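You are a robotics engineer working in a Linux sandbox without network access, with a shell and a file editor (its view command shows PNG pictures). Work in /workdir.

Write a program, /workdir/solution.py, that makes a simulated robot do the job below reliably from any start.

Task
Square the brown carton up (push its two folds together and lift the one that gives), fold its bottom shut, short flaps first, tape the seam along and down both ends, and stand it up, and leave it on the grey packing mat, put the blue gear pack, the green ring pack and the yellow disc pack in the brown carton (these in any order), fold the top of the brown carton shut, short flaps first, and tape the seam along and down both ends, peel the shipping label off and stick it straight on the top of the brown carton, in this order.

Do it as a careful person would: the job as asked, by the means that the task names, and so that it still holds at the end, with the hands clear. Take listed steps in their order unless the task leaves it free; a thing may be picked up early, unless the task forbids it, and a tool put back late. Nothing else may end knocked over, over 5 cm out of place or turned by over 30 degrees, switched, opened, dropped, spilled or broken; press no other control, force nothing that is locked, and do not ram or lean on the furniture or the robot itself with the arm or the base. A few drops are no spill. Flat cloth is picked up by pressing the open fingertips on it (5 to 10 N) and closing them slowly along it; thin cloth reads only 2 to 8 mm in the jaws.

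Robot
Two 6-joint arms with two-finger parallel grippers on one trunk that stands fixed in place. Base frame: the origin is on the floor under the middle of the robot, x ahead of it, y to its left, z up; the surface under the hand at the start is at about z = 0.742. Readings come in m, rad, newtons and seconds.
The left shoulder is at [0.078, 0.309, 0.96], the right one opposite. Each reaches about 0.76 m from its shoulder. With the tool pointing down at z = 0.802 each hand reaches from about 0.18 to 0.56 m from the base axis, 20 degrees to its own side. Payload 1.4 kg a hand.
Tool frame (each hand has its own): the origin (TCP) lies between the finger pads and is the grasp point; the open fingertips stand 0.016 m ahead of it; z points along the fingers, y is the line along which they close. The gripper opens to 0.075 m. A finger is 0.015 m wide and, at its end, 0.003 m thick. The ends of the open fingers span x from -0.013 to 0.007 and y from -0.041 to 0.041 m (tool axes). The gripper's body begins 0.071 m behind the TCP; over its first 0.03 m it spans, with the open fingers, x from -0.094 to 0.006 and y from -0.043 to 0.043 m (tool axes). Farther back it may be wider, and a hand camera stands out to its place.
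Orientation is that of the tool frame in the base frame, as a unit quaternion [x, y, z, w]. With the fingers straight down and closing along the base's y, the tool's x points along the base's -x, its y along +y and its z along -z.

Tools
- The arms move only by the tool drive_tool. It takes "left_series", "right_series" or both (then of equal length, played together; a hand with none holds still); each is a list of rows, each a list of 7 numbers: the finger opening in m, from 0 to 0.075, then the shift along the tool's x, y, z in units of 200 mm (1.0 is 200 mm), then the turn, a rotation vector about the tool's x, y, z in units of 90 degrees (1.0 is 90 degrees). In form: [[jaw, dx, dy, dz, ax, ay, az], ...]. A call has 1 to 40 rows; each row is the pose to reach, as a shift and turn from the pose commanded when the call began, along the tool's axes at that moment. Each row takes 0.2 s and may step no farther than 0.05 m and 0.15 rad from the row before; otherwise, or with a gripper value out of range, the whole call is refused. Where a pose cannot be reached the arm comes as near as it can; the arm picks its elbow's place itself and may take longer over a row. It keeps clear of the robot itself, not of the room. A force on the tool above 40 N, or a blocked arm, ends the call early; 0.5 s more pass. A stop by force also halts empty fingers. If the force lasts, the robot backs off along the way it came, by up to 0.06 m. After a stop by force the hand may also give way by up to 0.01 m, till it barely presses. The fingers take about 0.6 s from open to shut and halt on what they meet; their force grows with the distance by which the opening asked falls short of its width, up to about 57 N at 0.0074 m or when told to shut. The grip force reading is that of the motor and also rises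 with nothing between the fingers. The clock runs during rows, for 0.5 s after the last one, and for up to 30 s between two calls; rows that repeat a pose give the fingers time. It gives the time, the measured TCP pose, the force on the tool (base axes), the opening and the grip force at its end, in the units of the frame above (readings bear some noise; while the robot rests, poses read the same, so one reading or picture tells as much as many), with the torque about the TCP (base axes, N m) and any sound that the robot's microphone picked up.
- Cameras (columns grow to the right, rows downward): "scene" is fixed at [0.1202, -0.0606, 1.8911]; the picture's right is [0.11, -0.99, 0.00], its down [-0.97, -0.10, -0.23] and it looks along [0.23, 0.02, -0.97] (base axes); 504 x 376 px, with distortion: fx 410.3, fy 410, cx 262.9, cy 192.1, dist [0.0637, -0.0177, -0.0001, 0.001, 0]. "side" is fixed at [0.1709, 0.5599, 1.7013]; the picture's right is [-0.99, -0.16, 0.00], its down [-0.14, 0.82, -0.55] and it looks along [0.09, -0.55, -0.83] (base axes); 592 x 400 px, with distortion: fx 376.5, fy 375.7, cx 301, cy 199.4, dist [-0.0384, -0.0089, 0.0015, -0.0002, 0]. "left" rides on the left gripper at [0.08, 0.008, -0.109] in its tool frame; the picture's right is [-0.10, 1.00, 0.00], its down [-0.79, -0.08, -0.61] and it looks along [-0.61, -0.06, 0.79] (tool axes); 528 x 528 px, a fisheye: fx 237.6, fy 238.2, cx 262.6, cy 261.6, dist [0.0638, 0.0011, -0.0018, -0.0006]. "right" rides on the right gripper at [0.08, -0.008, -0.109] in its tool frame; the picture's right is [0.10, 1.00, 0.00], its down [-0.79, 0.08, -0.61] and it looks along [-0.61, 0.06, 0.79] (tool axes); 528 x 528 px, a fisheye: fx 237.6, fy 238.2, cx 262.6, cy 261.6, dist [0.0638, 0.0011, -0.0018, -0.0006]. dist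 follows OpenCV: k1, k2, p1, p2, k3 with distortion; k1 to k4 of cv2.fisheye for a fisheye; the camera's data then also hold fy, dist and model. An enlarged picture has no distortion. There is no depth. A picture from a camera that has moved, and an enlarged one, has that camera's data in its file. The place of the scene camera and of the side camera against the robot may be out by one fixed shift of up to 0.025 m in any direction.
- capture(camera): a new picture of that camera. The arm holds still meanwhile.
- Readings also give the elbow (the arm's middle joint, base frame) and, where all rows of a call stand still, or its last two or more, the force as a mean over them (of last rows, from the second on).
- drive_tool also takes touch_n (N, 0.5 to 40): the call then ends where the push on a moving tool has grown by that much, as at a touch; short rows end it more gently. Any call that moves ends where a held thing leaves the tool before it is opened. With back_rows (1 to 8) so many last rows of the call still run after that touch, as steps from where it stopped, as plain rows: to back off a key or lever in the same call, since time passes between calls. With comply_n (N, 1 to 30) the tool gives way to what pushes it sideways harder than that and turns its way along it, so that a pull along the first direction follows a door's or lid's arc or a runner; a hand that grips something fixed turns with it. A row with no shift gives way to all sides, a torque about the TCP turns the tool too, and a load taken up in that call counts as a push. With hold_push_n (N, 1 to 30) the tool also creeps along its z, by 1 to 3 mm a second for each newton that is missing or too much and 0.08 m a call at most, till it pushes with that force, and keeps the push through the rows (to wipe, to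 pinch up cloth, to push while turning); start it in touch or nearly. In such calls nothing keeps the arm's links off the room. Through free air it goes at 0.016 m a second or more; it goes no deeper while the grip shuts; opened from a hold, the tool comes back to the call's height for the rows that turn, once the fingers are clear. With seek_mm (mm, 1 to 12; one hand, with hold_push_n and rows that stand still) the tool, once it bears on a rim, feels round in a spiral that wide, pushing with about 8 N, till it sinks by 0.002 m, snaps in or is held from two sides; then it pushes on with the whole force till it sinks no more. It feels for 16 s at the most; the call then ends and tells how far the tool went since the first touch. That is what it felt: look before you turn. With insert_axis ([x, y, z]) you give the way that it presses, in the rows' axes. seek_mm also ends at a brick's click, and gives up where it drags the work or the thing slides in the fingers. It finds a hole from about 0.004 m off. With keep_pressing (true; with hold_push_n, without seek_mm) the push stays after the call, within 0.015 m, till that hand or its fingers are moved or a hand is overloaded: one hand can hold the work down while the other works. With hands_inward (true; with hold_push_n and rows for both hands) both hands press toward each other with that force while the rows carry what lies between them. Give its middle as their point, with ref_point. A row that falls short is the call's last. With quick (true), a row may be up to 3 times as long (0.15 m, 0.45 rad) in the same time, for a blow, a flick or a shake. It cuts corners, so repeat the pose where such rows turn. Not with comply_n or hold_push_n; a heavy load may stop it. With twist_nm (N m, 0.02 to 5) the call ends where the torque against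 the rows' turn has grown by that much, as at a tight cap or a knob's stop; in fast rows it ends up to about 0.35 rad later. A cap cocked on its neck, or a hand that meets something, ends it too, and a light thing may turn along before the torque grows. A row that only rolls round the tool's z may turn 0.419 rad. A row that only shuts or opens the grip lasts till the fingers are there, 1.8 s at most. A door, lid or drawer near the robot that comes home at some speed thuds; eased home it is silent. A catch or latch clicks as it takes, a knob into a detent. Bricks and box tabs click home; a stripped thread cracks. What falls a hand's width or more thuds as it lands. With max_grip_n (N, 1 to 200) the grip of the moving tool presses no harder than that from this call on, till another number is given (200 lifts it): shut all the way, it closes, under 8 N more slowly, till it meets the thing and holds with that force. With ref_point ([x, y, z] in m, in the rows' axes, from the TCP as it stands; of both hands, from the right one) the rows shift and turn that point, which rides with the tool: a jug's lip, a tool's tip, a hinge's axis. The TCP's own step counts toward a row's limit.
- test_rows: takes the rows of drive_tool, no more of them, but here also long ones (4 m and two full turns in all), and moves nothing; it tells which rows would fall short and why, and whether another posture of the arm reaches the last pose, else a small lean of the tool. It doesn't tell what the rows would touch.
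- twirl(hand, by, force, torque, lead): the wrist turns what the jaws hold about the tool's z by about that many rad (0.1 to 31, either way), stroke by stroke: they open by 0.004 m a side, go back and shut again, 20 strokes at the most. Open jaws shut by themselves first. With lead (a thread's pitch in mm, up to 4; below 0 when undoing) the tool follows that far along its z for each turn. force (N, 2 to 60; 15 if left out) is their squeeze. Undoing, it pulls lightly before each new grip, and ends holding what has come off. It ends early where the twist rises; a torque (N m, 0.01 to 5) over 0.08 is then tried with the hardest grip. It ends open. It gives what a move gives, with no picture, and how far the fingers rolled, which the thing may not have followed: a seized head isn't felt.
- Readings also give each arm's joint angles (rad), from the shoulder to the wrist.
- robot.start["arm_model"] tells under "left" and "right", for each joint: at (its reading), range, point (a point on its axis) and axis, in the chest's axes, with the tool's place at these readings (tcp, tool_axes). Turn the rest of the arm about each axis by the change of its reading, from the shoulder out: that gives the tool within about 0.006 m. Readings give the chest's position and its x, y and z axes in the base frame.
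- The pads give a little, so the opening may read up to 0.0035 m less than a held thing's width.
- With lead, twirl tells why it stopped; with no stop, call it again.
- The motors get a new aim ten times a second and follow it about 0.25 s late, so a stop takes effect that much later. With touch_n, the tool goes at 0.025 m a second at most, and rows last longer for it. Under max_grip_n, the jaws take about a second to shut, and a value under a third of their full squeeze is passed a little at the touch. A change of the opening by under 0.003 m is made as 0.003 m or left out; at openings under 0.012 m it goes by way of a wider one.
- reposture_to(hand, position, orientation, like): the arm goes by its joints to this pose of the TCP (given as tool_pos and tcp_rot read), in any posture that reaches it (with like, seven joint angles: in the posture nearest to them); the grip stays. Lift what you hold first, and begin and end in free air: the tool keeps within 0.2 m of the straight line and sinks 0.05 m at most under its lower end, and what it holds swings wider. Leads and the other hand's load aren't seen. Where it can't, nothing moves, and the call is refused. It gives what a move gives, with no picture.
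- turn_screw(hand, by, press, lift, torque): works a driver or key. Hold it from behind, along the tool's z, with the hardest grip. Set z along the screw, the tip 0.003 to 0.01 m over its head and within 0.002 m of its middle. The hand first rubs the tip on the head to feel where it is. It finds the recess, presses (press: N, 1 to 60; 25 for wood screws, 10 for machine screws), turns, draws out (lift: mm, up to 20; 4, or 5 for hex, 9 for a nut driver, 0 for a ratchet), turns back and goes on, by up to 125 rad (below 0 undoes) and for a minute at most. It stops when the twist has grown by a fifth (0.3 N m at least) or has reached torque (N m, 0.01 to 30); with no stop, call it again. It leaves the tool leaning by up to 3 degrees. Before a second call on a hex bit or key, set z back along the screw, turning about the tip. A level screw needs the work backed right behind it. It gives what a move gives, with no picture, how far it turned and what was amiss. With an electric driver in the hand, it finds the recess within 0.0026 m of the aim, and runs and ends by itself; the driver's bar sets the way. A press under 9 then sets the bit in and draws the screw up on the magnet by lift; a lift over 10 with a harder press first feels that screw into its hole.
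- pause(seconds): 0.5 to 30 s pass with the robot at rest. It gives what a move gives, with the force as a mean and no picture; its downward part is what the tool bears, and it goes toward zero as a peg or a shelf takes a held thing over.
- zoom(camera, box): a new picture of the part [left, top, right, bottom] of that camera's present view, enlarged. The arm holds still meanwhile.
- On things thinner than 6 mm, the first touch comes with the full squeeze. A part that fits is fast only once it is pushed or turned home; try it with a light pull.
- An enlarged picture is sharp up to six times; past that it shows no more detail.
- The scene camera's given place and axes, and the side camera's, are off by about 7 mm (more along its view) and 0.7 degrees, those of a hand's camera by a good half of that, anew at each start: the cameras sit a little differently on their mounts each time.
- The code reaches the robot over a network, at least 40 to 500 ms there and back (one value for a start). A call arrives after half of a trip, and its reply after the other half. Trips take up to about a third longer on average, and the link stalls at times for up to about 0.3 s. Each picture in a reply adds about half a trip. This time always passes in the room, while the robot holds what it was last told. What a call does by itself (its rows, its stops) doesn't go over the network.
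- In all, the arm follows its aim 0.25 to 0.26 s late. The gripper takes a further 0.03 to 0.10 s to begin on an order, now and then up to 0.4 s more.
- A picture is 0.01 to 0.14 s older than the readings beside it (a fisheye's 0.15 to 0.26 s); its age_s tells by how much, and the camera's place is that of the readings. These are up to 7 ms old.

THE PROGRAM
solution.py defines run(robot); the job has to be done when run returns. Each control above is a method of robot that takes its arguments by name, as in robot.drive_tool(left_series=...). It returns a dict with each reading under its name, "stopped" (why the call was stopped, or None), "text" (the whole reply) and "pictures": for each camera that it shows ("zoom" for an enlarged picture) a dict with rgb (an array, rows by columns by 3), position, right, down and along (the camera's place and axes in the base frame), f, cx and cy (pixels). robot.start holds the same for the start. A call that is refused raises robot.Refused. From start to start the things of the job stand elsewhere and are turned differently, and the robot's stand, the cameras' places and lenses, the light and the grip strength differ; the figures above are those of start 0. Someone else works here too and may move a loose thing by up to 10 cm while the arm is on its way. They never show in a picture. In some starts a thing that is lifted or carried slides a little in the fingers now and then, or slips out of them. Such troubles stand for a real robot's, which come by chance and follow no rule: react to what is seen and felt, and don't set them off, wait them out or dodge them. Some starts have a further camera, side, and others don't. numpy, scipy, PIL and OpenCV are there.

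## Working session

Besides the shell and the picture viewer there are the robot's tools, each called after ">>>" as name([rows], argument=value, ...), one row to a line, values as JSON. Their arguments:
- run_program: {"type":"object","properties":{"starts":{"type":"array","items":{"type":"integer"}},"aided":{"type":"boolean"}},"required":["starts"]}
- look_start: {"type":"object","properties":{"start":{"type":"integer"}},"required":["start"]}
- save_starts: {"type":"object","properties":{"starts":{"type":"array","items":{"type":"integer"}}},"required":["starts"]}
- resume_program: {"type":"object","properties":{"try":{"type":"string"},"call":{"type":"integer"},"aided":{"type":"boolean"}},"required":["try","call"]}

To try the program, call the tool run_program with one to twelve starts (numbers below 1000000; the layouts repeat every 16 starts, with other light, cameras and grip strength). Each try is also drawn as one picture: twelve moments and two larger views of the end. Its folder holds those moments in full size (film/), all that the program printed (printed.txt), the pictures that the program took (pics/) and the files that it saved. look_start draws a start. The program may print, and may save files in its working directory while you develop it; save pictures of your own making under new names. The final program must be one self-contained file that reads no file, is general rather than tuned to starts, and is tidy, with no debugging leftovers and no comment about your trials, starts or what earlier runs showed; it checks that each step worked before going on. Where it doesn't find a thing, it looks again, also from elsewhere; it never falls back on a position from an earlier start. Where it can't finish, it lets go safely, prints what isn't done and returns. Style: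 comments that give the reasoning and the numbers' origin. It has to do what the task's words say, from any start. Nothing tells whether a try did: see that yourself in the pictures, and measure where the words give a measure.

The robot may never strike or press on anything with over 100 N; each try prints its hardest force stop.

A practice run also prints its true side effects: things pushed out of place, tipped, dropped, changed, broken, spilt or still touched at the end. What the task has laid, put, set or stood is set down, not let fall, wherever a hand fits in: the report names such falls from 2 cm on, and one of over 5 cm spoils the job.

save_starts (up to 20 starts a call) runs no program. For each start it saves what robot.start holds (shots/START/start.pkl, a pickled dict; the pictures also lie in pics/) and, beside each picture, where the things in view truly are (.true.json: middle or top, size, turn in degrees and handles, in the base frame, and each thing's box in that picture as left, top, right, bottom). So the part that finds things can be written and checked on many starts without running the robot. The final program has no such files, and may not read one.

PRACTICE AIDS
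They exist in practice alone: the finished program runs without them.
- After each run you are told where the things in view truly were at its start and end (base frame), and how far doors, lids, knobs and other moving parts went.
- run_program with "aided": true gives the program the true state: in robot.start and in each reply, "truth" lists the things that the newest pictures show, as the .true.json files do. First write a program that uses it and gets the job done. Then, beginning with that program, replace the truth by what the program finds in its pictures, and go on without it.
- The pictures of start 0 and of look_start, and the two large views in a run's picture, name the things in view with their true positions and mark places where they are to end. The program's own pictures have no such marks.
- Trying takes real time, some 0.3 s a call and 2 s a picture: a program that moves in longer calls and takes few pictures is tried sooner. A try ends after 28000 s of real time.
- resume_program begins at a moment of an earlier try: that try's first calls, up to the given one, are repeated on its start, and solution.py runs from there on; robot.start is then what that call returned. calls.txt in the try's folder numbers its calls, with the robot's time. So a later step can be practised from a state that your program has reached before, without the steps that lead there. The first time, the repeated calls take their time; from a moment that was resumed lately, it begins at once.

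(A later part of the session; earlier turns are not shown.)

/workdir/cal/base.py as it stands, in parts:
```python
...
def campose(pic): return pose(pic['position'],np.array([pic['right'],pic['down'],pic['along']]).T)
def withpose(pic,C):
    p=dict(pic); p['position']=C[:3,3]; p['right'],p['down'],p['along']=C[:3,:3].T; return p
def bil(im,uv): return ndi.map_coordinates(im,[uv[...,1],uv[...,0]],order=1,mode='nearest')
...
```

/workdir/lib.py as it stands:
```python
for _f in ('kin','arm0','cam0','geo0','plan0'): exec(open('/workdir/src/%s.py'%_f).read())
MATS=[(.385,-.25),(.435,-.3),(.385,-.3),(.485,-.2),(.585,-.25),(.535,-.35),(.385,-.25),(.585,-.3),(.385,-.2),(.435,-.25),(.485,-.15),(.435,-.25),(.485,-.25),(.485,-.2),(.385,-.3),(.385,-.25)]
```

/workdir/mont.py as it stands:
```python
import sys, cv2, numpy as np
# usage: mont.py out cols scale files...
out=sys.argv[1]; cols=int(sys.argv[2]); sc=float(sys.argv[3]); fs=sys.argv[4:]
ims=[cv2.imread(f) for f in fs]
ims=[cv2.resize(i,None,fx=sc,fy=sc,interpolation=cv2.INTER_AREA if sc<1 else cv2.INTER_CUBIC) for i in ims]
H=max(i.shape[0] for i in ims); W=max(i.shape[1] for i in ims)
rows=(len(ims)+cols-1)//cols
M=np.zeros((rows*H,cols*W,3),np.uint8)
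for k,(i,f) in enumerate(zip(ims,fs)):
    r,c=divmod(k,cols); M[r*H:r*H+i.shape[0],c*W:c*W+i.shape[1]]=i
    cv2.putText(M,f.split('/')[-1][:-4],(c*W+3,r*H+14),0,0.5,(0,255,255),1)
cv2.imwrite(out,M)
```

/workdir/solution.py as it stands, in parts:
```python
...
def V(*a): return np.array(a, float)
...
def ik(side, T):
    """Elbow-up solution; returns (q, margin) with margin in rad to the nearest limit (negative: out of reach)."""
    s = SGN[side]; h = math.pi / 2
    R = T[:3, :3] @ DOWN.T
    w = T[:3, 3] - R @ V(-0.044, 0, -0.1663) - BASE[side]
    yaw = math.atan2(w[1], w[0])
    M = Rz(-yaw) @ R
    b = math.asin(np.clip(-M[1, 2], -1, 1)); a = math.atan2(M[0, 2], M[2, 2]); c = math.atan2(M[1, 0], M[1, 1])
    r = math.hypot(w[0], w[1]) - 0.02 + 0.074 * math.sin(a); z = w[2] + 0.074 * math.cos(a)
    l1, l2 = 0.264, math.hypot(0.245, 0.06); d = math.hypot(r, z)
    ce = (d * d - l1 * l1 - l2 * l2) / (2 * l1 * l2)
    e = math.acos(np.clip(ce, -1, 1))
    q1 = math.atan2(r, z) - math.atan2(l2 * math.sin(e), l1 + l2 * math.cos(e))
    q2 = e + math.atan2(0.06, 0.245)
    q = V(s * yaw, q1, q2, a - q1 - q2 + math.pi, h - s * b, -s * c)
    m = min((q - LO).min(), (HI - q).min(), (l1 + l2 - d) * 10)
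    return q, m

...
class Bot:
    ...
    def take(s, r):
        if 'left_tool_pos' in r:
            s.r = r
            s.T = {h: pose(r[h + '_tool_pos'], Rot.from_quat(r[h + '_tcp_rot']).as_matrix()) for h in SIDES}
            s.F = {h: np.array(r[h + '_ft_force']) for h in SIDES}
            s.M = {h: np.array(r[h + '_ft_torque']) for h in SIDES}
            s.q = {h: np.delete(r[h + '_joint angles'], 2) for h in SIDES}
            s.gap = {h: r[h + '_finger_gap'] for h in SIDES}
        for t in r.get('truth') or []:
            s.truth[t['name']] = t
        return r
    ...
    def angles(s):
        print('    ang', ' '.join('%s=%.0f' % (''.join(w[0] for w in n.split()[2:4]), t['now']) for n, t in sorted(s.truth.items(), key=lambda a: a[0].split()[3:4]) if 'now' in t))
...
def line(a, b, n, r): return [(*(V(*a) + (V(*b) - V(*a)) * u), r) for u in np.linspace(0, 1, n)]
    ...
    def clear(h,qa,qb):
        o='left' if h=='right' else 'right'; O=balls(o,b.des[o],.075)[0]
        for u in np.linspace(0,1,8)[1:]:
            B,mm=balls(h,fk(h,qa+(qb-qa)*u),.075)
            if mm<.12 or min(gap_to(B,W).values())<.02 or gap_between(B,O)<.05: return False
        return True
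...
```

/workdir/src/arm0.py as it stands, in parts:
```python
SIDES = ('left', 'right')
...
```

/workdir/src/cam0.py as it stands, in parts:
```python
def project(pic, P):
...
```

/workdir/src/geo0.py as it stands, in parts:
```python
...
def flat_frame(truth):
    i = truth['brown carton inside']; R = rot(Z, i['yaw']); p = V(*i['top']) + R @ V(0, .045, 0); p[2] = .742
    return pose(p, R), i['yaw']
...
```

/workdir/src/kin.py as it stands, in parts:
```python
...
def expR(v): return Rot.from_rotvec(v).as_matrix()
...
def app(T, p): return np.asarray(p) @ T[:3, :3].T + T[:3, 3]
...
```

```bash
mkdir -p /workdir/prog && cd /workdir && cat > prog/p0_geometry.py <<'EOF'
"""Squares, tapes, fills, shuts and labels a carton with two soft arms.

The arms' readings are off by some degrees, so the outline of the packing mat serves as a calibration target:
each hand picture refines a model of where that hand truly is. All places below are in the base frame as
that model sees it, in metres; angles are in degrees unless they are joint angles. Each step of the job looks,
acts, looks again and is repeated if the carton is not as it should be.
"""
import itertools
import math

import cv2
import numpy as np
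from scipy import ndimage
from scipy.spatial.transform import Rotation


class Mishap(Exception):
    """A step went wrong in a way that a new look and another attempt may mend."""


# ---------------------------------------------------------------------------------------------------------
# Geometry. Poses are 4 x 4 matrices; most helpers also take stacks of them.
# ---------------------------------------------------------------------------------------------------------
X, Y, Z = np.eye(3)


def vec(*values):
    return np.array(values, float)


def norm(v):
    return np.linalg.norm(v, axis=-1)


def unit(v):
    return v / (norm(v)[..., None] + 1e-12)


def sind(angle):
    return np.sin(np.radians(angle))


def cosd(angle):
    return np.cos(np.radians(angle))


def wrap(angle, period=360):
    return (angle + period / 2) % period - period / 2


def heading(v):
    return np.degrees(np.arctan2(v[..., 1], v[..., 0]))


def spin(axis, radians):
    """Turn about a unit axis (Rodrigues' formula), for one angle or an array of them."""
    k = np.array([[0, -axis[2], axis[1]], [axis[2], 0, -axis[0]], [-axis[1], axis[0], 0]])
    a = np.asarray(radians, float)[..., None, None]
    return np.eye(3) + np.sin(a) * k + (1 - np.cos(a)) * (k @ k)


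def turn(axis, degrees):
    return spin(axis, np.radians(degrees))


def from_rotvec(v):
    v = np.asarray(v, float)
    return Rotation.from_rotvec(v.reshape(-1, 3)).as_matrix().reshape(v.shape + (3,))


def to_rotvec(R):
    return Rotation.from_matrix(R.reshape(-1, 3, 3)).as_rotvec().reshape(R.shape[:-1])


def pose(p, R=np.eye(3)):
    p = np.asarray(p, float)
    T = np.zeros(np.broadcast_shapes(p.shape[:-1], R.shape[:-2]) + (4, 4))
    T[..., :3, :3], T[..., :3, 3], T[..., 3, 3] = R, p, 1
    return T


def place(T):
    return T[..., :3, 3]


def axes(T):
    return T[..., :3, :3]


def inverse(T):
    R = np.swapaxes(axes(T), -1, -2)
    return pose(-(R @ place(T)[..., None])[..., 0], R)


def carry(T, points):
    """Points given in the frame T, in the outer frame. A stack of frames gives a stack of results."""
    points = np.asarray(points, float)
    if points.ndim == 1:
        return axes(T) @ points + place(T)
    return points @ np.swapaxes(axes(T), -1, -2) + place(T)[..., None, :]


def shifted(T, by):
    return pose(place(T) + by, axes(T))


def nudged(T, twist):
    """T shifted by twist[:3] and turned about its own origin by the rotation vector twist[3:]."""
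    return pose(place(T) + twist[..., :3], from_rotvec(twist[..., 3:]) @ axes(T))


def twist_between(A, B):
    return np.concatenate([place(B) - place(A), to_rotvec(axes(B) @ np.swapaxes(axes(A), -1, -2))], -1)


def blend(A, B, share):
    return nudged(A, twist_between(A, B) * share)


def flat_pose(x, y, yaw, z):
    return pose(np.stack(np.broadcast_arrays(x, y, z), -1), turn(Z, yaw))


def slope(function, x, step=1e-5):
    """Derivative of a function of a vector, with the vector's index last."""
    here = function(x)
    return np.stack([(function(x + step * d) - here) / step for d in np.eye(len(x))], -1)


EOF
cat > prog/p1_arm.py <<'EOF'
# ---------------------------------------------------------------------------------------------------------
# The arms: kinematics, shape and softness
# ---------------------------------------------------------------------------------------------------------
MIRROR = {"left": -1, "right": 1}
# Link sizes and joint ranges are those of robot.start["arm_model"], without its idle third joint.
ARM_BASE = {"left": vec(0.06, 0.3, 0.96), "right": vec(0.06, -0.3, 0.96)}
UPPER_ARM, FOREARM, WRIST_DROP = vec(0, 0, 0.264), vec(0.245, 0, 0.06), 0.074
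SHOULDER_OUT, WRIST_TO_TCP = 0.02, vec(0.044, 0, 0.1663)
JOINT_LOW = vec(-2.583, -1.536, 0.035, -1.536, 0.035, -2.059)
JOINT_HIGH = vec(3.019, 2.059, 3.054, 1.536, 3.107, 2.059)
DOWN = np.diag([-1.0, 1.0, -1.0])
OPEN = 0.075
TIP = vec(0, 0, 0.016)

# Identified from the lag of the joint readings behind their commands: stiffness (N m/rad), the dead band
# that friction leaves (rad), and how that band widens with the joint's load (rad/N m).
STIFFNESS = vec(80, 80, 80, 10, 10, 10)
DEAD_BAND = vec(0.0068, 0.009, 0.003, 0.020, 0.0185, 0.015)
DEAD_BAND_PER_LOAD = vec(0, 0.002, 0.0033, 0.004, 0, 0)
DROOP = vec(0, 0.0003, 0.0008, 0, 0, 0)
# Identified from hand pictures of the mat: play (rad) and give (rad/N m) between motor and link.
PLAY = np.radians([0.17, 0.09, 0.04, 0.07, 0.16, 0.15])
GIVE = np.radians([0.05, 0.05, 0.03, 0.45, 0.65, 0.7])
# What differs from one day to the next, and by about how much: six joint offsets, the shift and turn of the
# arm's base, and the shift and turn of the camera on its mount.
ERROR_MEAN = np.r_[np.zeros(9), 0, np.radians(-0.9), 0, np.zeros(6)]
ERROR_SD = np.r_[np.radians([0.5, 0.6, 0.6, 3, 2.5, 2.5]), 0.025, 0.025, 0.008, np.radians([0.25, 0.5, 1.0]),
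                 np.full(3, 0.0045), np.radians([0.5] * 3)]


def attitude(azimuth, tilt, roll=0):
    """Tool axes: from straight down the fingers tilt toward the azimuth. At roll 0 the camera is below."""
    return turn(Z, azimuth) @ turn(Y, -np.asarray(tilt)) @ turn(Z, roll) @ DOWN


def holding(p, R, point=TIP):
    """The tool pose with axes R that brings the tool's point to p."""
    return pose(p - (R @ np.asarray(point)[..., None])[..., 0], R)


def chain(name, q):
    """Tool pose, and each joint's axis and a point on it."""
    s, q = MIRROR[name], np.asarray(q)
    yaw = spin(Z, s * q[..., 0])
    forearm = yaw @ spin(Y, q[..., 1] + q[..., 2] - math.pi / 2)
    wrist = forearm @ spin(Y, q[..., 3] - math.pi / 2)
    R = wrist @ spin(X, -s * (q[..., 4] - math.pi / 2)) @ spin(Z, -s * q[..., 5]) @ DOWN
    shoulder = ARM_BASE[name] + yaw[..., 0] * SHOULDER_OUT
    elbow = shoulder + yaw @ spin(Y, q[..., 1]) @ UPPER_ARM
    upper_wrist = elbow + forearm @ FOREARM
    lower_wrist = upper_wrist - wrist[..., 2] * WRIST_DROP
    across = yaw[..., 1]
    joint_axes = np.stack([s * yaw[..., 2], across, across, across, -s * wrist[..., 0], s * R[..., 2]], -2)
    pivots = np.stack([0 * shoulder + ARM_BASE[name], shoulder, elbow, upper_wrist, lower_wrist, lower_wrist], -2)
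    return pose(lower_wrist + R @ WRIST_TO_TCP, R), joint_axes, pivots


def solve(name, T):
    """Elbow-up joint angles for a tool pose, and how far the arm is from being stretched out (about rad)."""
    s = MIRROR[name]
    w = place(T) - axes(T) @ WRIST_TO_TCP - ARM_BASE[name]
    yaw = np.arctan2(w[..., 1], w[..., 0])
    M = spin(Z, -yaw) @ axes(T) @ DOWN
    pitch = np.arctan2(M[..., 0, 2], M[..., 2, 2])
    out = norm(w[..., :2]) - SHOULDER_OUT + WRIST_DROP * np.sin(pitch)
    up = w[..., 2] + WRIST_DROP * np.cos(pitch)
    a, b, c = norm(UPPER_ARM), norm(FOREARM), np.hypot(out, up)
    bend = np.arccos(np.clip((c * c - a * a - b * b) / (2 * a * b), -1, 1))
    shoulder = np.arctan2(out, up) - np.arctan2(b * np.sin(bend), a + b * np.cos(bend))
    elbow = bend + math.atan2(FOREARM[2], FOREARM[0])
    q = [s * yaw, shoulder, elbow, wrap(pitch - shoulder - elbow + math.pi, 2 * math.pi),
         math.pi / 2 + s * np.arcsin(np.clip(M[..., 1, 2], -1, 1)), -s * np.arctan2(M[..., 1, 0], M[..., 1, 1])]
    return np.stack(q, -1), (a + b - c) * 10


def beads(start, end, count, radius):
    """A row of spheres (x, y, z, radius)."""
    return np.c_[np.linspace(start, end, count), np.full(count, radius)]


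def camera_place(name):
    return vec(0.08, -MIRROR[name] * 0.008, -0.109)


def hand_spheres(name, gap):
    """The hand in its tool frame, measured in pictures: two tapering fingers, their carriages, the rail, the
    motor and the camera on its stalk."""
    finger = np.vstack([beads((0.005, 0.002, 0.006), (0.007, 0.002, -0.05), 5, 0.002),
                        beads((-0.015, 0.002, 0.004), (-0.09, 0.002, -0.05), 6, 0.002),
                        beads((0.004, 0.006, 0.003), (0.006, 0.033, -0.05), 5, 0.002),
                        beads((-0.015, 0.006, 0.003), (-0.06, 0.033, -0.05), 5, 0.002),
                        beads((0.004, 0.002, 0.014), (-0.006, 0.002, 0.014), 2, 0.002),
                        beads((0, 0.026, -0.062), (-0.092, 0.026, -0.062), 5, 0.012)]) + vec(0, gap / 2, 0, 0)
    rail = [beads((-0.002, y, -0.08), (-0.086, y, -0.08), 4, 0.012) for y in (-0.033, 0, 0.033)]
    return np.vstack([finger, finger * vec(1, -1, 1, 1), *rail,
                      beads((-0.044, 0, -0.115), (-0.044, 0, -0.175), 3, 0.033),
                      beads((0, 0, -0.12), (0.06, 0, -0.115), 4, 0.009), np.r_[camera_place(name), 0.018]])


def carry_spheres(T, spheres):
    centres = carry(T, spheres[:, :3])
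    return np.concatenate([centres, np.broadcast_to(spheres[:, 3:], centres.shape[:-1] + (1,))], -1)


class Arm:
    """One arm: what it reads, what it was told, and the model that links both to where the hand truly is."""

    def __init__(self, name):
        self.name = name
        self.error, self.error_cov = ERROR_MEAN.copy(), np.diag(ERROR_SD ** 2)
        self.q = self.gap = self.force = None   # readings
        self.command = None                     # the pose that the robot was last told, as it reads poses
        self.aim = None                         # the true pose that was meant by it
        self.in_step = False                    # False after a stop, when the command is only roughly known
        self.jaw = OPEN
        self.lean = np.zeros(6)                 # -1..1: on which side of its dead band each joint trails
        self.push, self.point = np.zeros(3), TIP    # the force that the tool is to exert, and where
        self.release()

    def take_load(self, mass, centre, spheres):
        self.mass, self.mass_centre, self.load_spheres = mass, centre, spheres

    def release(self):
        self.take_load(0, TIP, np.zeros((0, 4)))

    def base(self, error=None):
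        error = self.error if error is None else error
        return nudged(pose(ARM_BASE[self.name]), error[6:12]) @ pose(-ARM_BASE[self.name])

    def torques(self, q, push):
        """Joint torques from the arm's own weight (link masses estimated), and from the load and the push."""
        T, joint_axes, pivots = chain(self.name, q)

        def of(point, force, joints=6):
            return (np.cross(point - pivots, force) * joint_axes).sum(1) * (np.arange(6) < joints)

        links = [((pivots[j] + pivots[j + 1]) / 2, mass, j + 1) for j, mass in ((1, 1.2), (2, 0.9), (3, 0.45))]
        links += [(pivots[4], 0.35, 5), (carry(T, (-0.035, 0, -0.1)), 0.75, 6)]
        own = sum(of(centre, -9.81 * mass * Z, joints) for centre, mass, joints in links)
        return own, of(carry(T, self.mass_centre), -9.81 * self.mass * Z) + of(carry(T, self.point), -push)

    def link_angles(self):
        """The links' angles by the readings, but for the joint offsets."""
        return self.q - PLAY * self.lean + GIVE * sum(self.torques(self.q, self.push))

    def pose_at(self, link_angles, error):
        return self.base(error) @ chain(self.name, link_angles + error[:6])[0]

    @property
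    def pose(self):
        return self.pose_at(self.link_angles(), self.error)

    def where(self):
        return carry(self.pose, self.point)

    def joints(self, T):
        """True joint angles for true tool poses, and the room (rad) that is left to the nearest limit."""
        q, slack = solve(self.name, inverse(self.base()) @ T)
        read = q - self.error[:6]
        return q, np.minimum(np.minimum(read - JOINT_LOW, JOINT_HIGH - read).min(-1), slack)

    def tool(self, q):
        return self.base() @ chain(self.name, q)[0]

    def spheres(self, q, gap=None):
        """The arm, the hand and its load as spheres, for true joint angles."""
        T, joint_axes, pivots = chain(self.name, q)
        shoulder, elbow, upper, lower = (pivots[..., j, :] for j in (1, 2, 3, 4))
        out = -MIRROR[self.name] * joint_axes[..., 4, :]
        along = unit(upper - elbow)
        raised = elbow + 0.058 * unit(np.cross(along, joint_axes[..., 1, :])) + 0.014 * along
        rows = [(lower + out * 0.04, lower + out * 0.075, 2, 0.034), (upper, upper + out * 0.06, 2, 0.036),
                (raised, upper, 6, 0.036), ((shoulder + elbow) / 2, elbow, 3, 0.045)]
        links = np.stack([np.concatenate([a + (b - a) * u, 0 * a[..., :1] + radius], -1)
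                          for a, b, count, radius in rows for u in np.linspace(0, 1, count)], -2)
        hand = np.vstack([hand_spheres(self.name, self.jaw if gap is None else gap), self.load_spheres])
        spheres = np.concatenate([carry_spheres(T, hand), links], -2)
        spheres[..., :3] = spheres[..., :3] @ axes(self.base()).T + place(self.base())
        return spheres

    def body(self):
        return self.spheres(self.joints(self.aim)[0])

    def command_for(self, q, push, before):
        """The command that brings the links to q with the tool exerting `push`: it leads the joints by their
        dead band, on the side toward which they go, and by their load over their stiffness."""
        self.lean = np.clip(self.lean + (q - before) / 0.002, -1, 1)
        own, load = self.torques(q, push)
        motor = q - self.error[:6] + PLAY * self.lean - GIVE * (own + load)
        band = DEAD_BAND + DEAD_BAND_PER_LOAD * np.abs(own + load)
        told = np.clip(motor + band * self.lean - DROOP * own - load / STIFFNESS, JOINT_LOW + 0.01, JOINT_HIGH - 0.01)
        told[2] = max(told[2], 0.3)     # short of the stretched arm, which the robot calls out of reach
        return chain(self.name, told)[0]


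# ---------------------------------------------------------------------------------------------------------
# Keeping clear. Obstacles are boxes (pose, half sizes), by name.
# ---------------------------------------------------------------------------------------------------------
def box_gaps(spheres, box):
    frame, half = box
    outside = np.abs((spheres[..., :3] - place(frame)) @ axes(frame)) - half
    return norm(np.maximum(outside, 0)) + np.minimum(outside.max(-1), 0) - spheres[..., 3]


def sphere_gap(spheres, others):
    """Least gap between each set of spheres of a stack and one other set."""
    a, b = spheres[..., :3], others[:, :3]
    squares = (a * a).sum(-1)[..., None] + (b * b).sum(-1) - 2 * a @ b.T
    return (np.sqrt(np.maximum(squares, 0)) - spheres[..., 3:] - others[:, 3]).min((-1, -2))


def gaps(spheres, boxes, other_arm):
    """Least gap to each box and, last, to the other arm."""
    return np.stack([box_gaps(spheres, box).min(-1) for box in boxes] + [sphere_gap(spheres, other_arm)], -1)


def plan_path(arm, goal, boxes, other_arm, margin):
    """A joint path to `goal` by two trees that grow toward each other (RRT-connect), then cut short. It
    keeps the margin from everything that its two ends keep it from."""
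    start = arm.joints(arm.aim)[0]
    rng = np.random.default_rng(0)
    weight = vec(0.5, 0.45, 0.35, 0.25, 0.2, 0.12)      # about how far the hand moves per rad of each joint
    at_ends = gaps(arm.spheres(np.array([start, goal])), boxes, other_arm)

    def free(a, b):
        q = np.linspace(a, b, int(norm((b - a) * weight) / 0.012) + 2)
        # Near an end that lies closer to something, the margin shrinks to what that end has.
        eased = [gap - 0.003 + 0.15 * norm((q - end) * weight)[:, None] for gap, end in zip(at_ends, (start, goal))]
        return (gaps(arm.spheres(q), boxes, other_arm) >= np.minimum(margin, np.minimum(*eased))).all()

    def branch(tree, node):
        return branch(tree, node[1]) + [node[0]] if node else []

    if free(start, goal):
        return [start, goal]
    low = np.maximum(np.minimum(start, goal) - 0.7, JOINT_LOW + arm.error[:6] + vec(0, 0, 0.4, 0.1, 0.1, 0.1))
    high = np.minimum(np.maximum(start, goal) + 0.7, JOINT_HIGH + arm.error[:6] - 0.1)
    trees = [[(start, None)], [(goal, None)]]
    for count in range(3000):
        tree, facing = trees[count % 2], trees[1 - count % 2]
        target = rng.uniform(low, high)
        near = min(tree, key=lambda node: norm((node[0] - target) * weight))
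        new = near[0] + (target - near[0]) * min(1, rng.uniform(0.03, 0.25) / norm((target - near[0]) * weight))
        if free(near[0], new):
            tree.append((new, near))
            meet = min(facing, key=lambda node: norm((node[0] - new) * weight))
            if free(new, meet[0]):
                path = (branch(tree, tree[-1]) + branch(facing, meet)[::-1])[::1 - 2 * (count % 2)]
                break
    else:
        raise Mishap(f"the {arm.name} hand finds no free way")
    for _ in range(25):
        i, j = np.sort(rng.integers(0, len(path) - 1, 2))
        a, b = (path[k] + (path[k + 1] - path[k]) * rng.random() for k in (i, j))
        if i < j and free(a, b):
            path = path[:i + 1] + [a, b] + path[j + 1:]
    return path


EOF
cat > prog/p2_drive.py <<'EOF'
# ---------------------------------------------------------------------------------------------------------
# Driving the arms
# ---------------------------------------------------------------------------------------------------------
class Rig:
    """Both arms and the room round them."""

    def __init__(self, robot):
        self.robot = robot
        self.left, self.right = self.arms = Arm("left"), Arm("right")
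        self.heard = []
        # The robot's own crossbar and trunk, measured in pictures; the rest is added as it is seen.
        self.boxes = {"crossbar": (pose((0.05, 0, 0.86)), vec(0.115, 0.42, 0.033)),
                      "trunk": (pose((0, 0, 1.1)), vec(0.12, 0.12, 0.45)),
                      "table": (pose((0.7, 0, MAT_Z - 0.1)), vec(0.6, 1.2, 0.1))}
        self.read(robot.start)
        self.lose_step(self.arms)

    def other(self, arm):
        return self.right if arm is self.left else self.left

    def read(self, reply):
        for arm in self.arms:
            if arm.name + "_tool_pos" in reply:
                arm.reading = pose(reply[arm.name + "_tool_pos"],
                                   Rotation.from_quat(reply[arm.name + "_tcp_rot"]).as_matrix())
                arm.q = solve(arm.name, arm.reading)[0]     # finer than the rounded joint readings
                arm.gap, arm.force = reply[arm.name + "_finger_gap"], vec(*reply[arm.name + "_ft_force"])
        self.heard += [line for line in reply.get("text", "").splitlines() if line.startswith("heard")]
        return reply

    def lose_step(self, arms):
        """After a stop the robot commands about the pose where the hand stands."""
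        for arm in arms:
            arm.push, arm.lean, arm.in_step = np.zeros(3), np.zeros(6), False
            arm.command, arm.aim = arm.reading, arm.pose

    def regain_step(self, arm):
        """Rows are relative to the last command; naming a pose outright makes that known exactly again."""
        T = arm.reading
        try:
            self.read(self.robot.reposture_to(hand=arm.name, position=place(T).tolist(),
                                              orientation=Rotation.from_matrix(axes(T)).as_quat().tolist()))
        except self.robot.Refused:
            return
        arm.command, arm.aim, arm.in_step = T, arm.pose, True

    def move(self, ways, pushes=None, step=0.03, rest=0, least=1, **options):
        """Leads each arm of `ways` through its true poses, with equally many for both. `pushes` are the forces
        that the tools exert there (or, given once, at the end). A row covers `step` at most, each stretch has
        `least` rows or more, and `rest` more rows stand still at the end."""
        ways = {arm: list(np.reshape(way, (-1, 4, 4))) for arm, way in ways.items()}
        count = max(map(len, ways.values()))
        forces, commands = {}, {arm: [] for arm in ways}
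        for arm in ways:
            push = np.asarray((pushes or {}).get(arm, arm.push), float)
            forces[arm] = push if push.ndim == 2 else np.linspace(arm.push, push, count + 1)[1:]
        for i in range(count):
            twists = [twist_between(arm.aim, way[i]) for arm, way in ways.items()]
            rows = max(least, *(math.ceil(max(norm(t[:3]) / step, norm(t[3:]) / 0.12) - 1e-6) for t in twists))
            for arm, way in ways.items():
                before = arm.joints(arm.aim)[0]
                for share in np.arange(1, rows + 1) / rows:
                    q = arm.joints(blend(arm.aim, way[i], share))[0]
                    commands[arm].append(arm.command_for(q, arm.push + (forces[arm][i] - arm.push) * share, before))
                    before = q
                arm.aim, arm.push = way[i], forces[arm][i]
        self.send(commands, rest, options)

    def send(self, commands, rest, options):
        """Cuts the commands into rows that the robot takes (0.05 m, 0.15 rad, 40 a call) and plays them."""
        rows = {arm: [arm.command] for arm in commands}
        for poses in zip(*commands.values()):
            twists = [twist_between(rows[arm][-1], T) for arm, T in zip(commands, poses)]
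            count = max(1, *(math.ceil(max(norm(t[:3]) / 0.048, norm(t[3:]) / 0.145)) for t in twists))
            for arm, twist in zip(commands, twists):
                rows[arm] += [nudged(rows[arm][-1], twist * k / count) for k in range(1, count + 1)]
        rows = {arm: poses[1:] + poses[-1:] * rest for arm, poses in rows.items()}
        for first in range(0, max(map(len, rows.values())), 40):
            series = {}
            for arm, poses in rows.items():
                steps = inverse(arm.command) @ np.array(poses[first:first + 40])
                series[arm.name + "_series"] = np.c_[np.full(len(steps), arm.jaw), place(steps) / 0.2,
                                                     to_rotvec(axes(steps)) / (math.pi / 2)].tolist()
                arm.command = poses[first:first + 40][-1]
            try:
                reply = self.read(self.robot.drive_tool(**series, **options))
            except self.robot.Refused as refusal:
                self.lose_step(rows)
                raise Mishap(f"a move was refused ({refusal})")
            if reply["stopped"] or "out of reach" in reply["text"]:
                self.lose_step(rows if "out of reach" in reply["text"] else self.arms)
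                raise Mishap(f"a move was cut short ({reply['stopped'] or 'out of reach'})")

    def shift(self, arm, by, push=None, **options):
        self.move({arm: shifted(arm.aim, by)}, None if push is None else {arm: push}, **options)

    def set_jaw(self, arm, opening, **options):
        arm.jaw = opening
        self.move({arm: arm.aim}, rest=3, **options)

    def obstacles(self, but=()):
        return [box for name, box in self.boxes.items() if not name.startswith(tuple(but))]

    def travel(self, arm, goal, jaw=None, but=(), margin=0.02):
        """Takes the hand to a pose by a free way. `but` names what it need not keep clear of."""
        if not arm.in_step:
            self.regain_step(arm)
        q, room = arm.joints(goal)
        if room < 0:
            raise Mishap(f"the {arm.name} hand can't reach a pose")
        jaw = arm.jaw if jaw is None else jaw
        arm.jaw = max(arm.jaw, jaw)     # planned with the wider of the two openings
        path = plan_path(arm, q, self.obstacles(but), self.other(arm).body(), margin)
        arm.jaw, way = jaw, []
        for a, b in zip(path, path[1:]):
            way += list(arm.tool(np.linspace(a, b, int(np.abs(b - a).max() / 0.1) + 2)[1:]))
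        self.move({arm: way}, {arm: np.zeros(3)}, step=0.04, rest=1)

    def settle(self, arm, T, tolerance=0.001, **options):
        """Goes to a pose in free air and works off what the joints' friction leaves over."""
        self.move({arm: T}, rest=1, **options)
        for _ in range(3):
            miss = carry(T, arm.point) - arm.where()
            if np.abs(miss).max() < tolerance:
                break
            self.shift(arm, 0.7 * miss, rest=1)


EOF
cat > prog/pz_dev.py <<'EOF'


# ---- development only
import pickle, glob, copy, os, time as _time
np.set_printoptions(precision=4, suppress=True, linewidth=200)
class Spy:
    """wraps the robot: keeps truth, prints odd lines, stores pictures"""
    def __init__(s, robot):
        s.r = robot; s.truth = {}; s.start = robot.start; s.Refused = robot.Refused; s.n = 0; s.last = robot.start; s.note(robot.start); s.hook = None; s.t0 = _time.time()
    def note(s, r):
        for t in r.get('truth') or []: s.truth[t['name']] = t
        if 'time' in r: s.last = r
    def __getattr__(s, k):
        f = getattr(s.r, k)
        def g(**kw):
            r = f(**kw); s.n += 1; s.note(r)
            extra = [l[:170] for l in r['text'].split('\n') if l and not l.startswith(('time', 'left_', 'right_', 'chest', 'left joints', 'right joints', 'stops so far', 'heard: rip'))]
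            if extra and k == 'drive_tool': print('   >>', s.n, extra)
            return r
        return g
EOF
cat > mk2.sh <<'EOF'
#!/bin/bash
# mk2.sh [exp file]: builds solution.py from prog/ (with the dev part and the experiment if one is given)
cd /workdir
if [ -z "$1" ]; then cat prog/p[0-9]_*.py > solution.py; else cat prog/p[0-9]_*.py prog/pz_dev.py "$@" > solution.py; fi
python3 -m py_compile solution.py; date
EOF
chmod +x mk2.sh
cat > lib2.py <<'EOF'
import glob as _g, os as _o
_o.environ['OMP_NUM_THREADS']='1'; _o.environ['OPENBLAS_NUM_THREADS']='1'
for _f in sorted(_g.glob('/workdir/prog/p[0-9z]_*.py')): exec(compile(open(_f).read(),_f,'exec'))
MATS=[(.385,-.25),(.435,-.3),(.385,-.3),(.485,-.2),(.585,-.25),(.535,-.35),(.385,-.25),(.585,-.3),(.385,-.2),(.435,-.25),(.485,-.15),(.435,-.25),(.485,-.25),(.485,-.2),(.385,-.3),(.385,-.25)]
EOF
cat > prog/p3_vision.py <<'EOF'
MAT_Z = 0.742
EOF
python3 - <<'EOF'
exec(open('/workdir/lib.py').read()); old=dict(globals())
ofk,oik,oballs,ofk2=fk,ik,balls,None
q=V(.3,.2,1.7,1.0,1.4,.7); To=ofk('left',q); Bo=oballs('left',To,.075)[0]
exec(open('/workdir/lib2.py').read())
import time
T=chain('left',q)[0]; print(abs(T-To).max(), solve('left',T)[0]-q)
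a=Arm('left'); a.error[:]=0; S=a.spheres(q); print(S.shape,Bo.shape, abs(S[-13:]-Bo[-13:]).max())
t=time.time(); Q=np.tile(q,(100,1)); S2=a.spheres(Q); g=gaps(S2,[(pose((0,0,0)),vec(1,1,1))]*15,S); print(time.time()-t)
a.q=q; t=time.time(); [a.command_for(q,Z,q) for _ in range(100)]; print((time.time()-t)/100)
EOF
```

```text
1.6653345369377348e-16 [ 0. -0.  0. -0.  0.  0.]
(89, 4) (85, 4) 0.0002825407569506111
0.02901458740234375
0.0003675436973571777
```

```bash
cd /workdir && cat > cal/col.py <<'EOF'
exec(open('/workdir/cal/base.py').read())
for s in (3,5,8):
    d=pickle.load(open('runs/059_start%d/data.pkl'%s,'rb')); out=pickle.load(open('cal/fit_%d.pkl'%s,'rb'))
    for h in SIDES:
        I=[];O=[];Cc=[]
        for e,o in zip(d['data'],out):
            if e['h']!=h or o['n']<80 or abs(o['x'][:3]).max()>.03: continue
            P,uv,n=o['obs']; rgb=e['pic']['rgb'].astype(float)
            g=lambda uv: np.stack([bil(rgb[...,k],uv) for k in range(3)],-1)
            I.append(g(uv-2.5*n)); O.append(g(uv+2.5*n))
            C0=campose(e['pic']); x=o['x']; p=withpose(e['pic'],pose(C0[:3,3]+x[:3],expR(x[3:])@C0[:3,:3])); Fl,_=flat_frame(d['truth'])
            c=g(project(p,app(Fl,np.random.rand(60,3)*V(.3,.2,0)+V(-.08,-.1,.01)))); Cc.append(c[c.max(1)>90])
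        ex=[np.median(o) for o in O]; I,O,Cc=map(np.vstack,(I,O,Cc)); D=np.log(O/I); pc=lambda a: np.percentile(a,[5,50,95],axis=0).round(2).T.tolist()
        ch=lambda c: np.c_[np.log(c[:,0]/c[:,1]),np.log(c[:,1]/c[:,2])]; w=np.median(ch(O),0)
        print(s,h,'table',np.median(O,0).round(),'exp %.0f..%.0f'%(min(ex),max(ex)),'mat',np.median(I,0).round(),'d',pc(D),'\n      matchroma',pc(ch(I)-w),'carton',np.median(Cc,0).round(),pc(ch(Cc)-w))
EOF
OMP_NUM_THREADS=1 python3 cal/col.py; python3 mont.py tmp/a.png 4 0.9 $(for s in 0 1 2 4 5 7 9 10 11 12 13 14; do echo shots/$s/pics/*scene.png; done)
```

```text
3 left table [227. 221. 203.] exp 195..231 mat [115. 117. 111.] d [[0.26, 0.68, 0.78], [0.41, 0.64, 0.74], [0.53, 0.6, 0.71]] 
      matchroma [[-0.07, -0.05, 0.14], [-0.07, -0.05, 0.19]] carton [197. 158. 105.] [[0.18, 0.2, 0.21], [0.3, 0.32, 0.34]]
3 right table [223. 223. 206.] exp 206..234 mat [114. 119. 115.] d [[0.24, 0.68, 0.77], [0.41, 0.64, 0.73], [0.52, 0.59, 0.7]] 
      matchroma [[-0.06, -0.05, 0.14], [-0.06, -0.05, 0.2]] carton [185. 151. 102.] [[0.19, 0.2, 0.22], [0.3, 0.32, 0.34]]
5 left table [225. 214. 198.] exp 186..227 mat [122. 118. 108.] d [[0.14, 0.62, 0.71], [0.33, 0.61, 0.67], [0.54, 0.59, 0.67]] 
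      matchroma [[-0.04, -0.02, 0.21], [-0.05, -0.02, 0.31]] carton [196. 151. 100.] [[0.2, 0.21, 0.22], [0.3, 0.33, 0.35]]
5 right table [244. 228. 207.] exp 213..247 mat [132. 125. 115.] d [[0.48, 0.61, 0.73], [0.53, 0.61, 0.7], [0.52, 0.59, 0.67]] 
      matchroma [[-0.04, -0.01, 0.06], [-0.05, -0.02, 0.07]] carton [209. 157. 102.] [[0.2, 0.22, 0.25], [0.3, 0.33, 0.39]]
8 left table [197. 185. 176.] exp 162..203 mat [98. 96. 94.] d [[0.23, 0.71, 0.77], [0.4, 0.67, 0.73], [0.56, 0.62, 0.69]] 
      matchroma [[-0.06, -0.04, 0.17], [-0.08, -0.06, 0.26]] carton [160. 123.  85.] [[0.19, 0.2, 0.25], [0.29, 0.32, 0.37]]
8 right table [234. 223. 211.] exp 202..237 mat [118. 117. 117.] d [[0.61, 0.69, 0.76], [0.58, 0.65, 0.71], [0.53, 0.6, 0.66]] 
      matchroma [[-0.06, -0.04, -0.01], [-0.08, -0.05, -0.01]] carton [189. 148. 103.] [[0.18, 0.2, 0.26], [0.28, 0.31, 0.38]]
```

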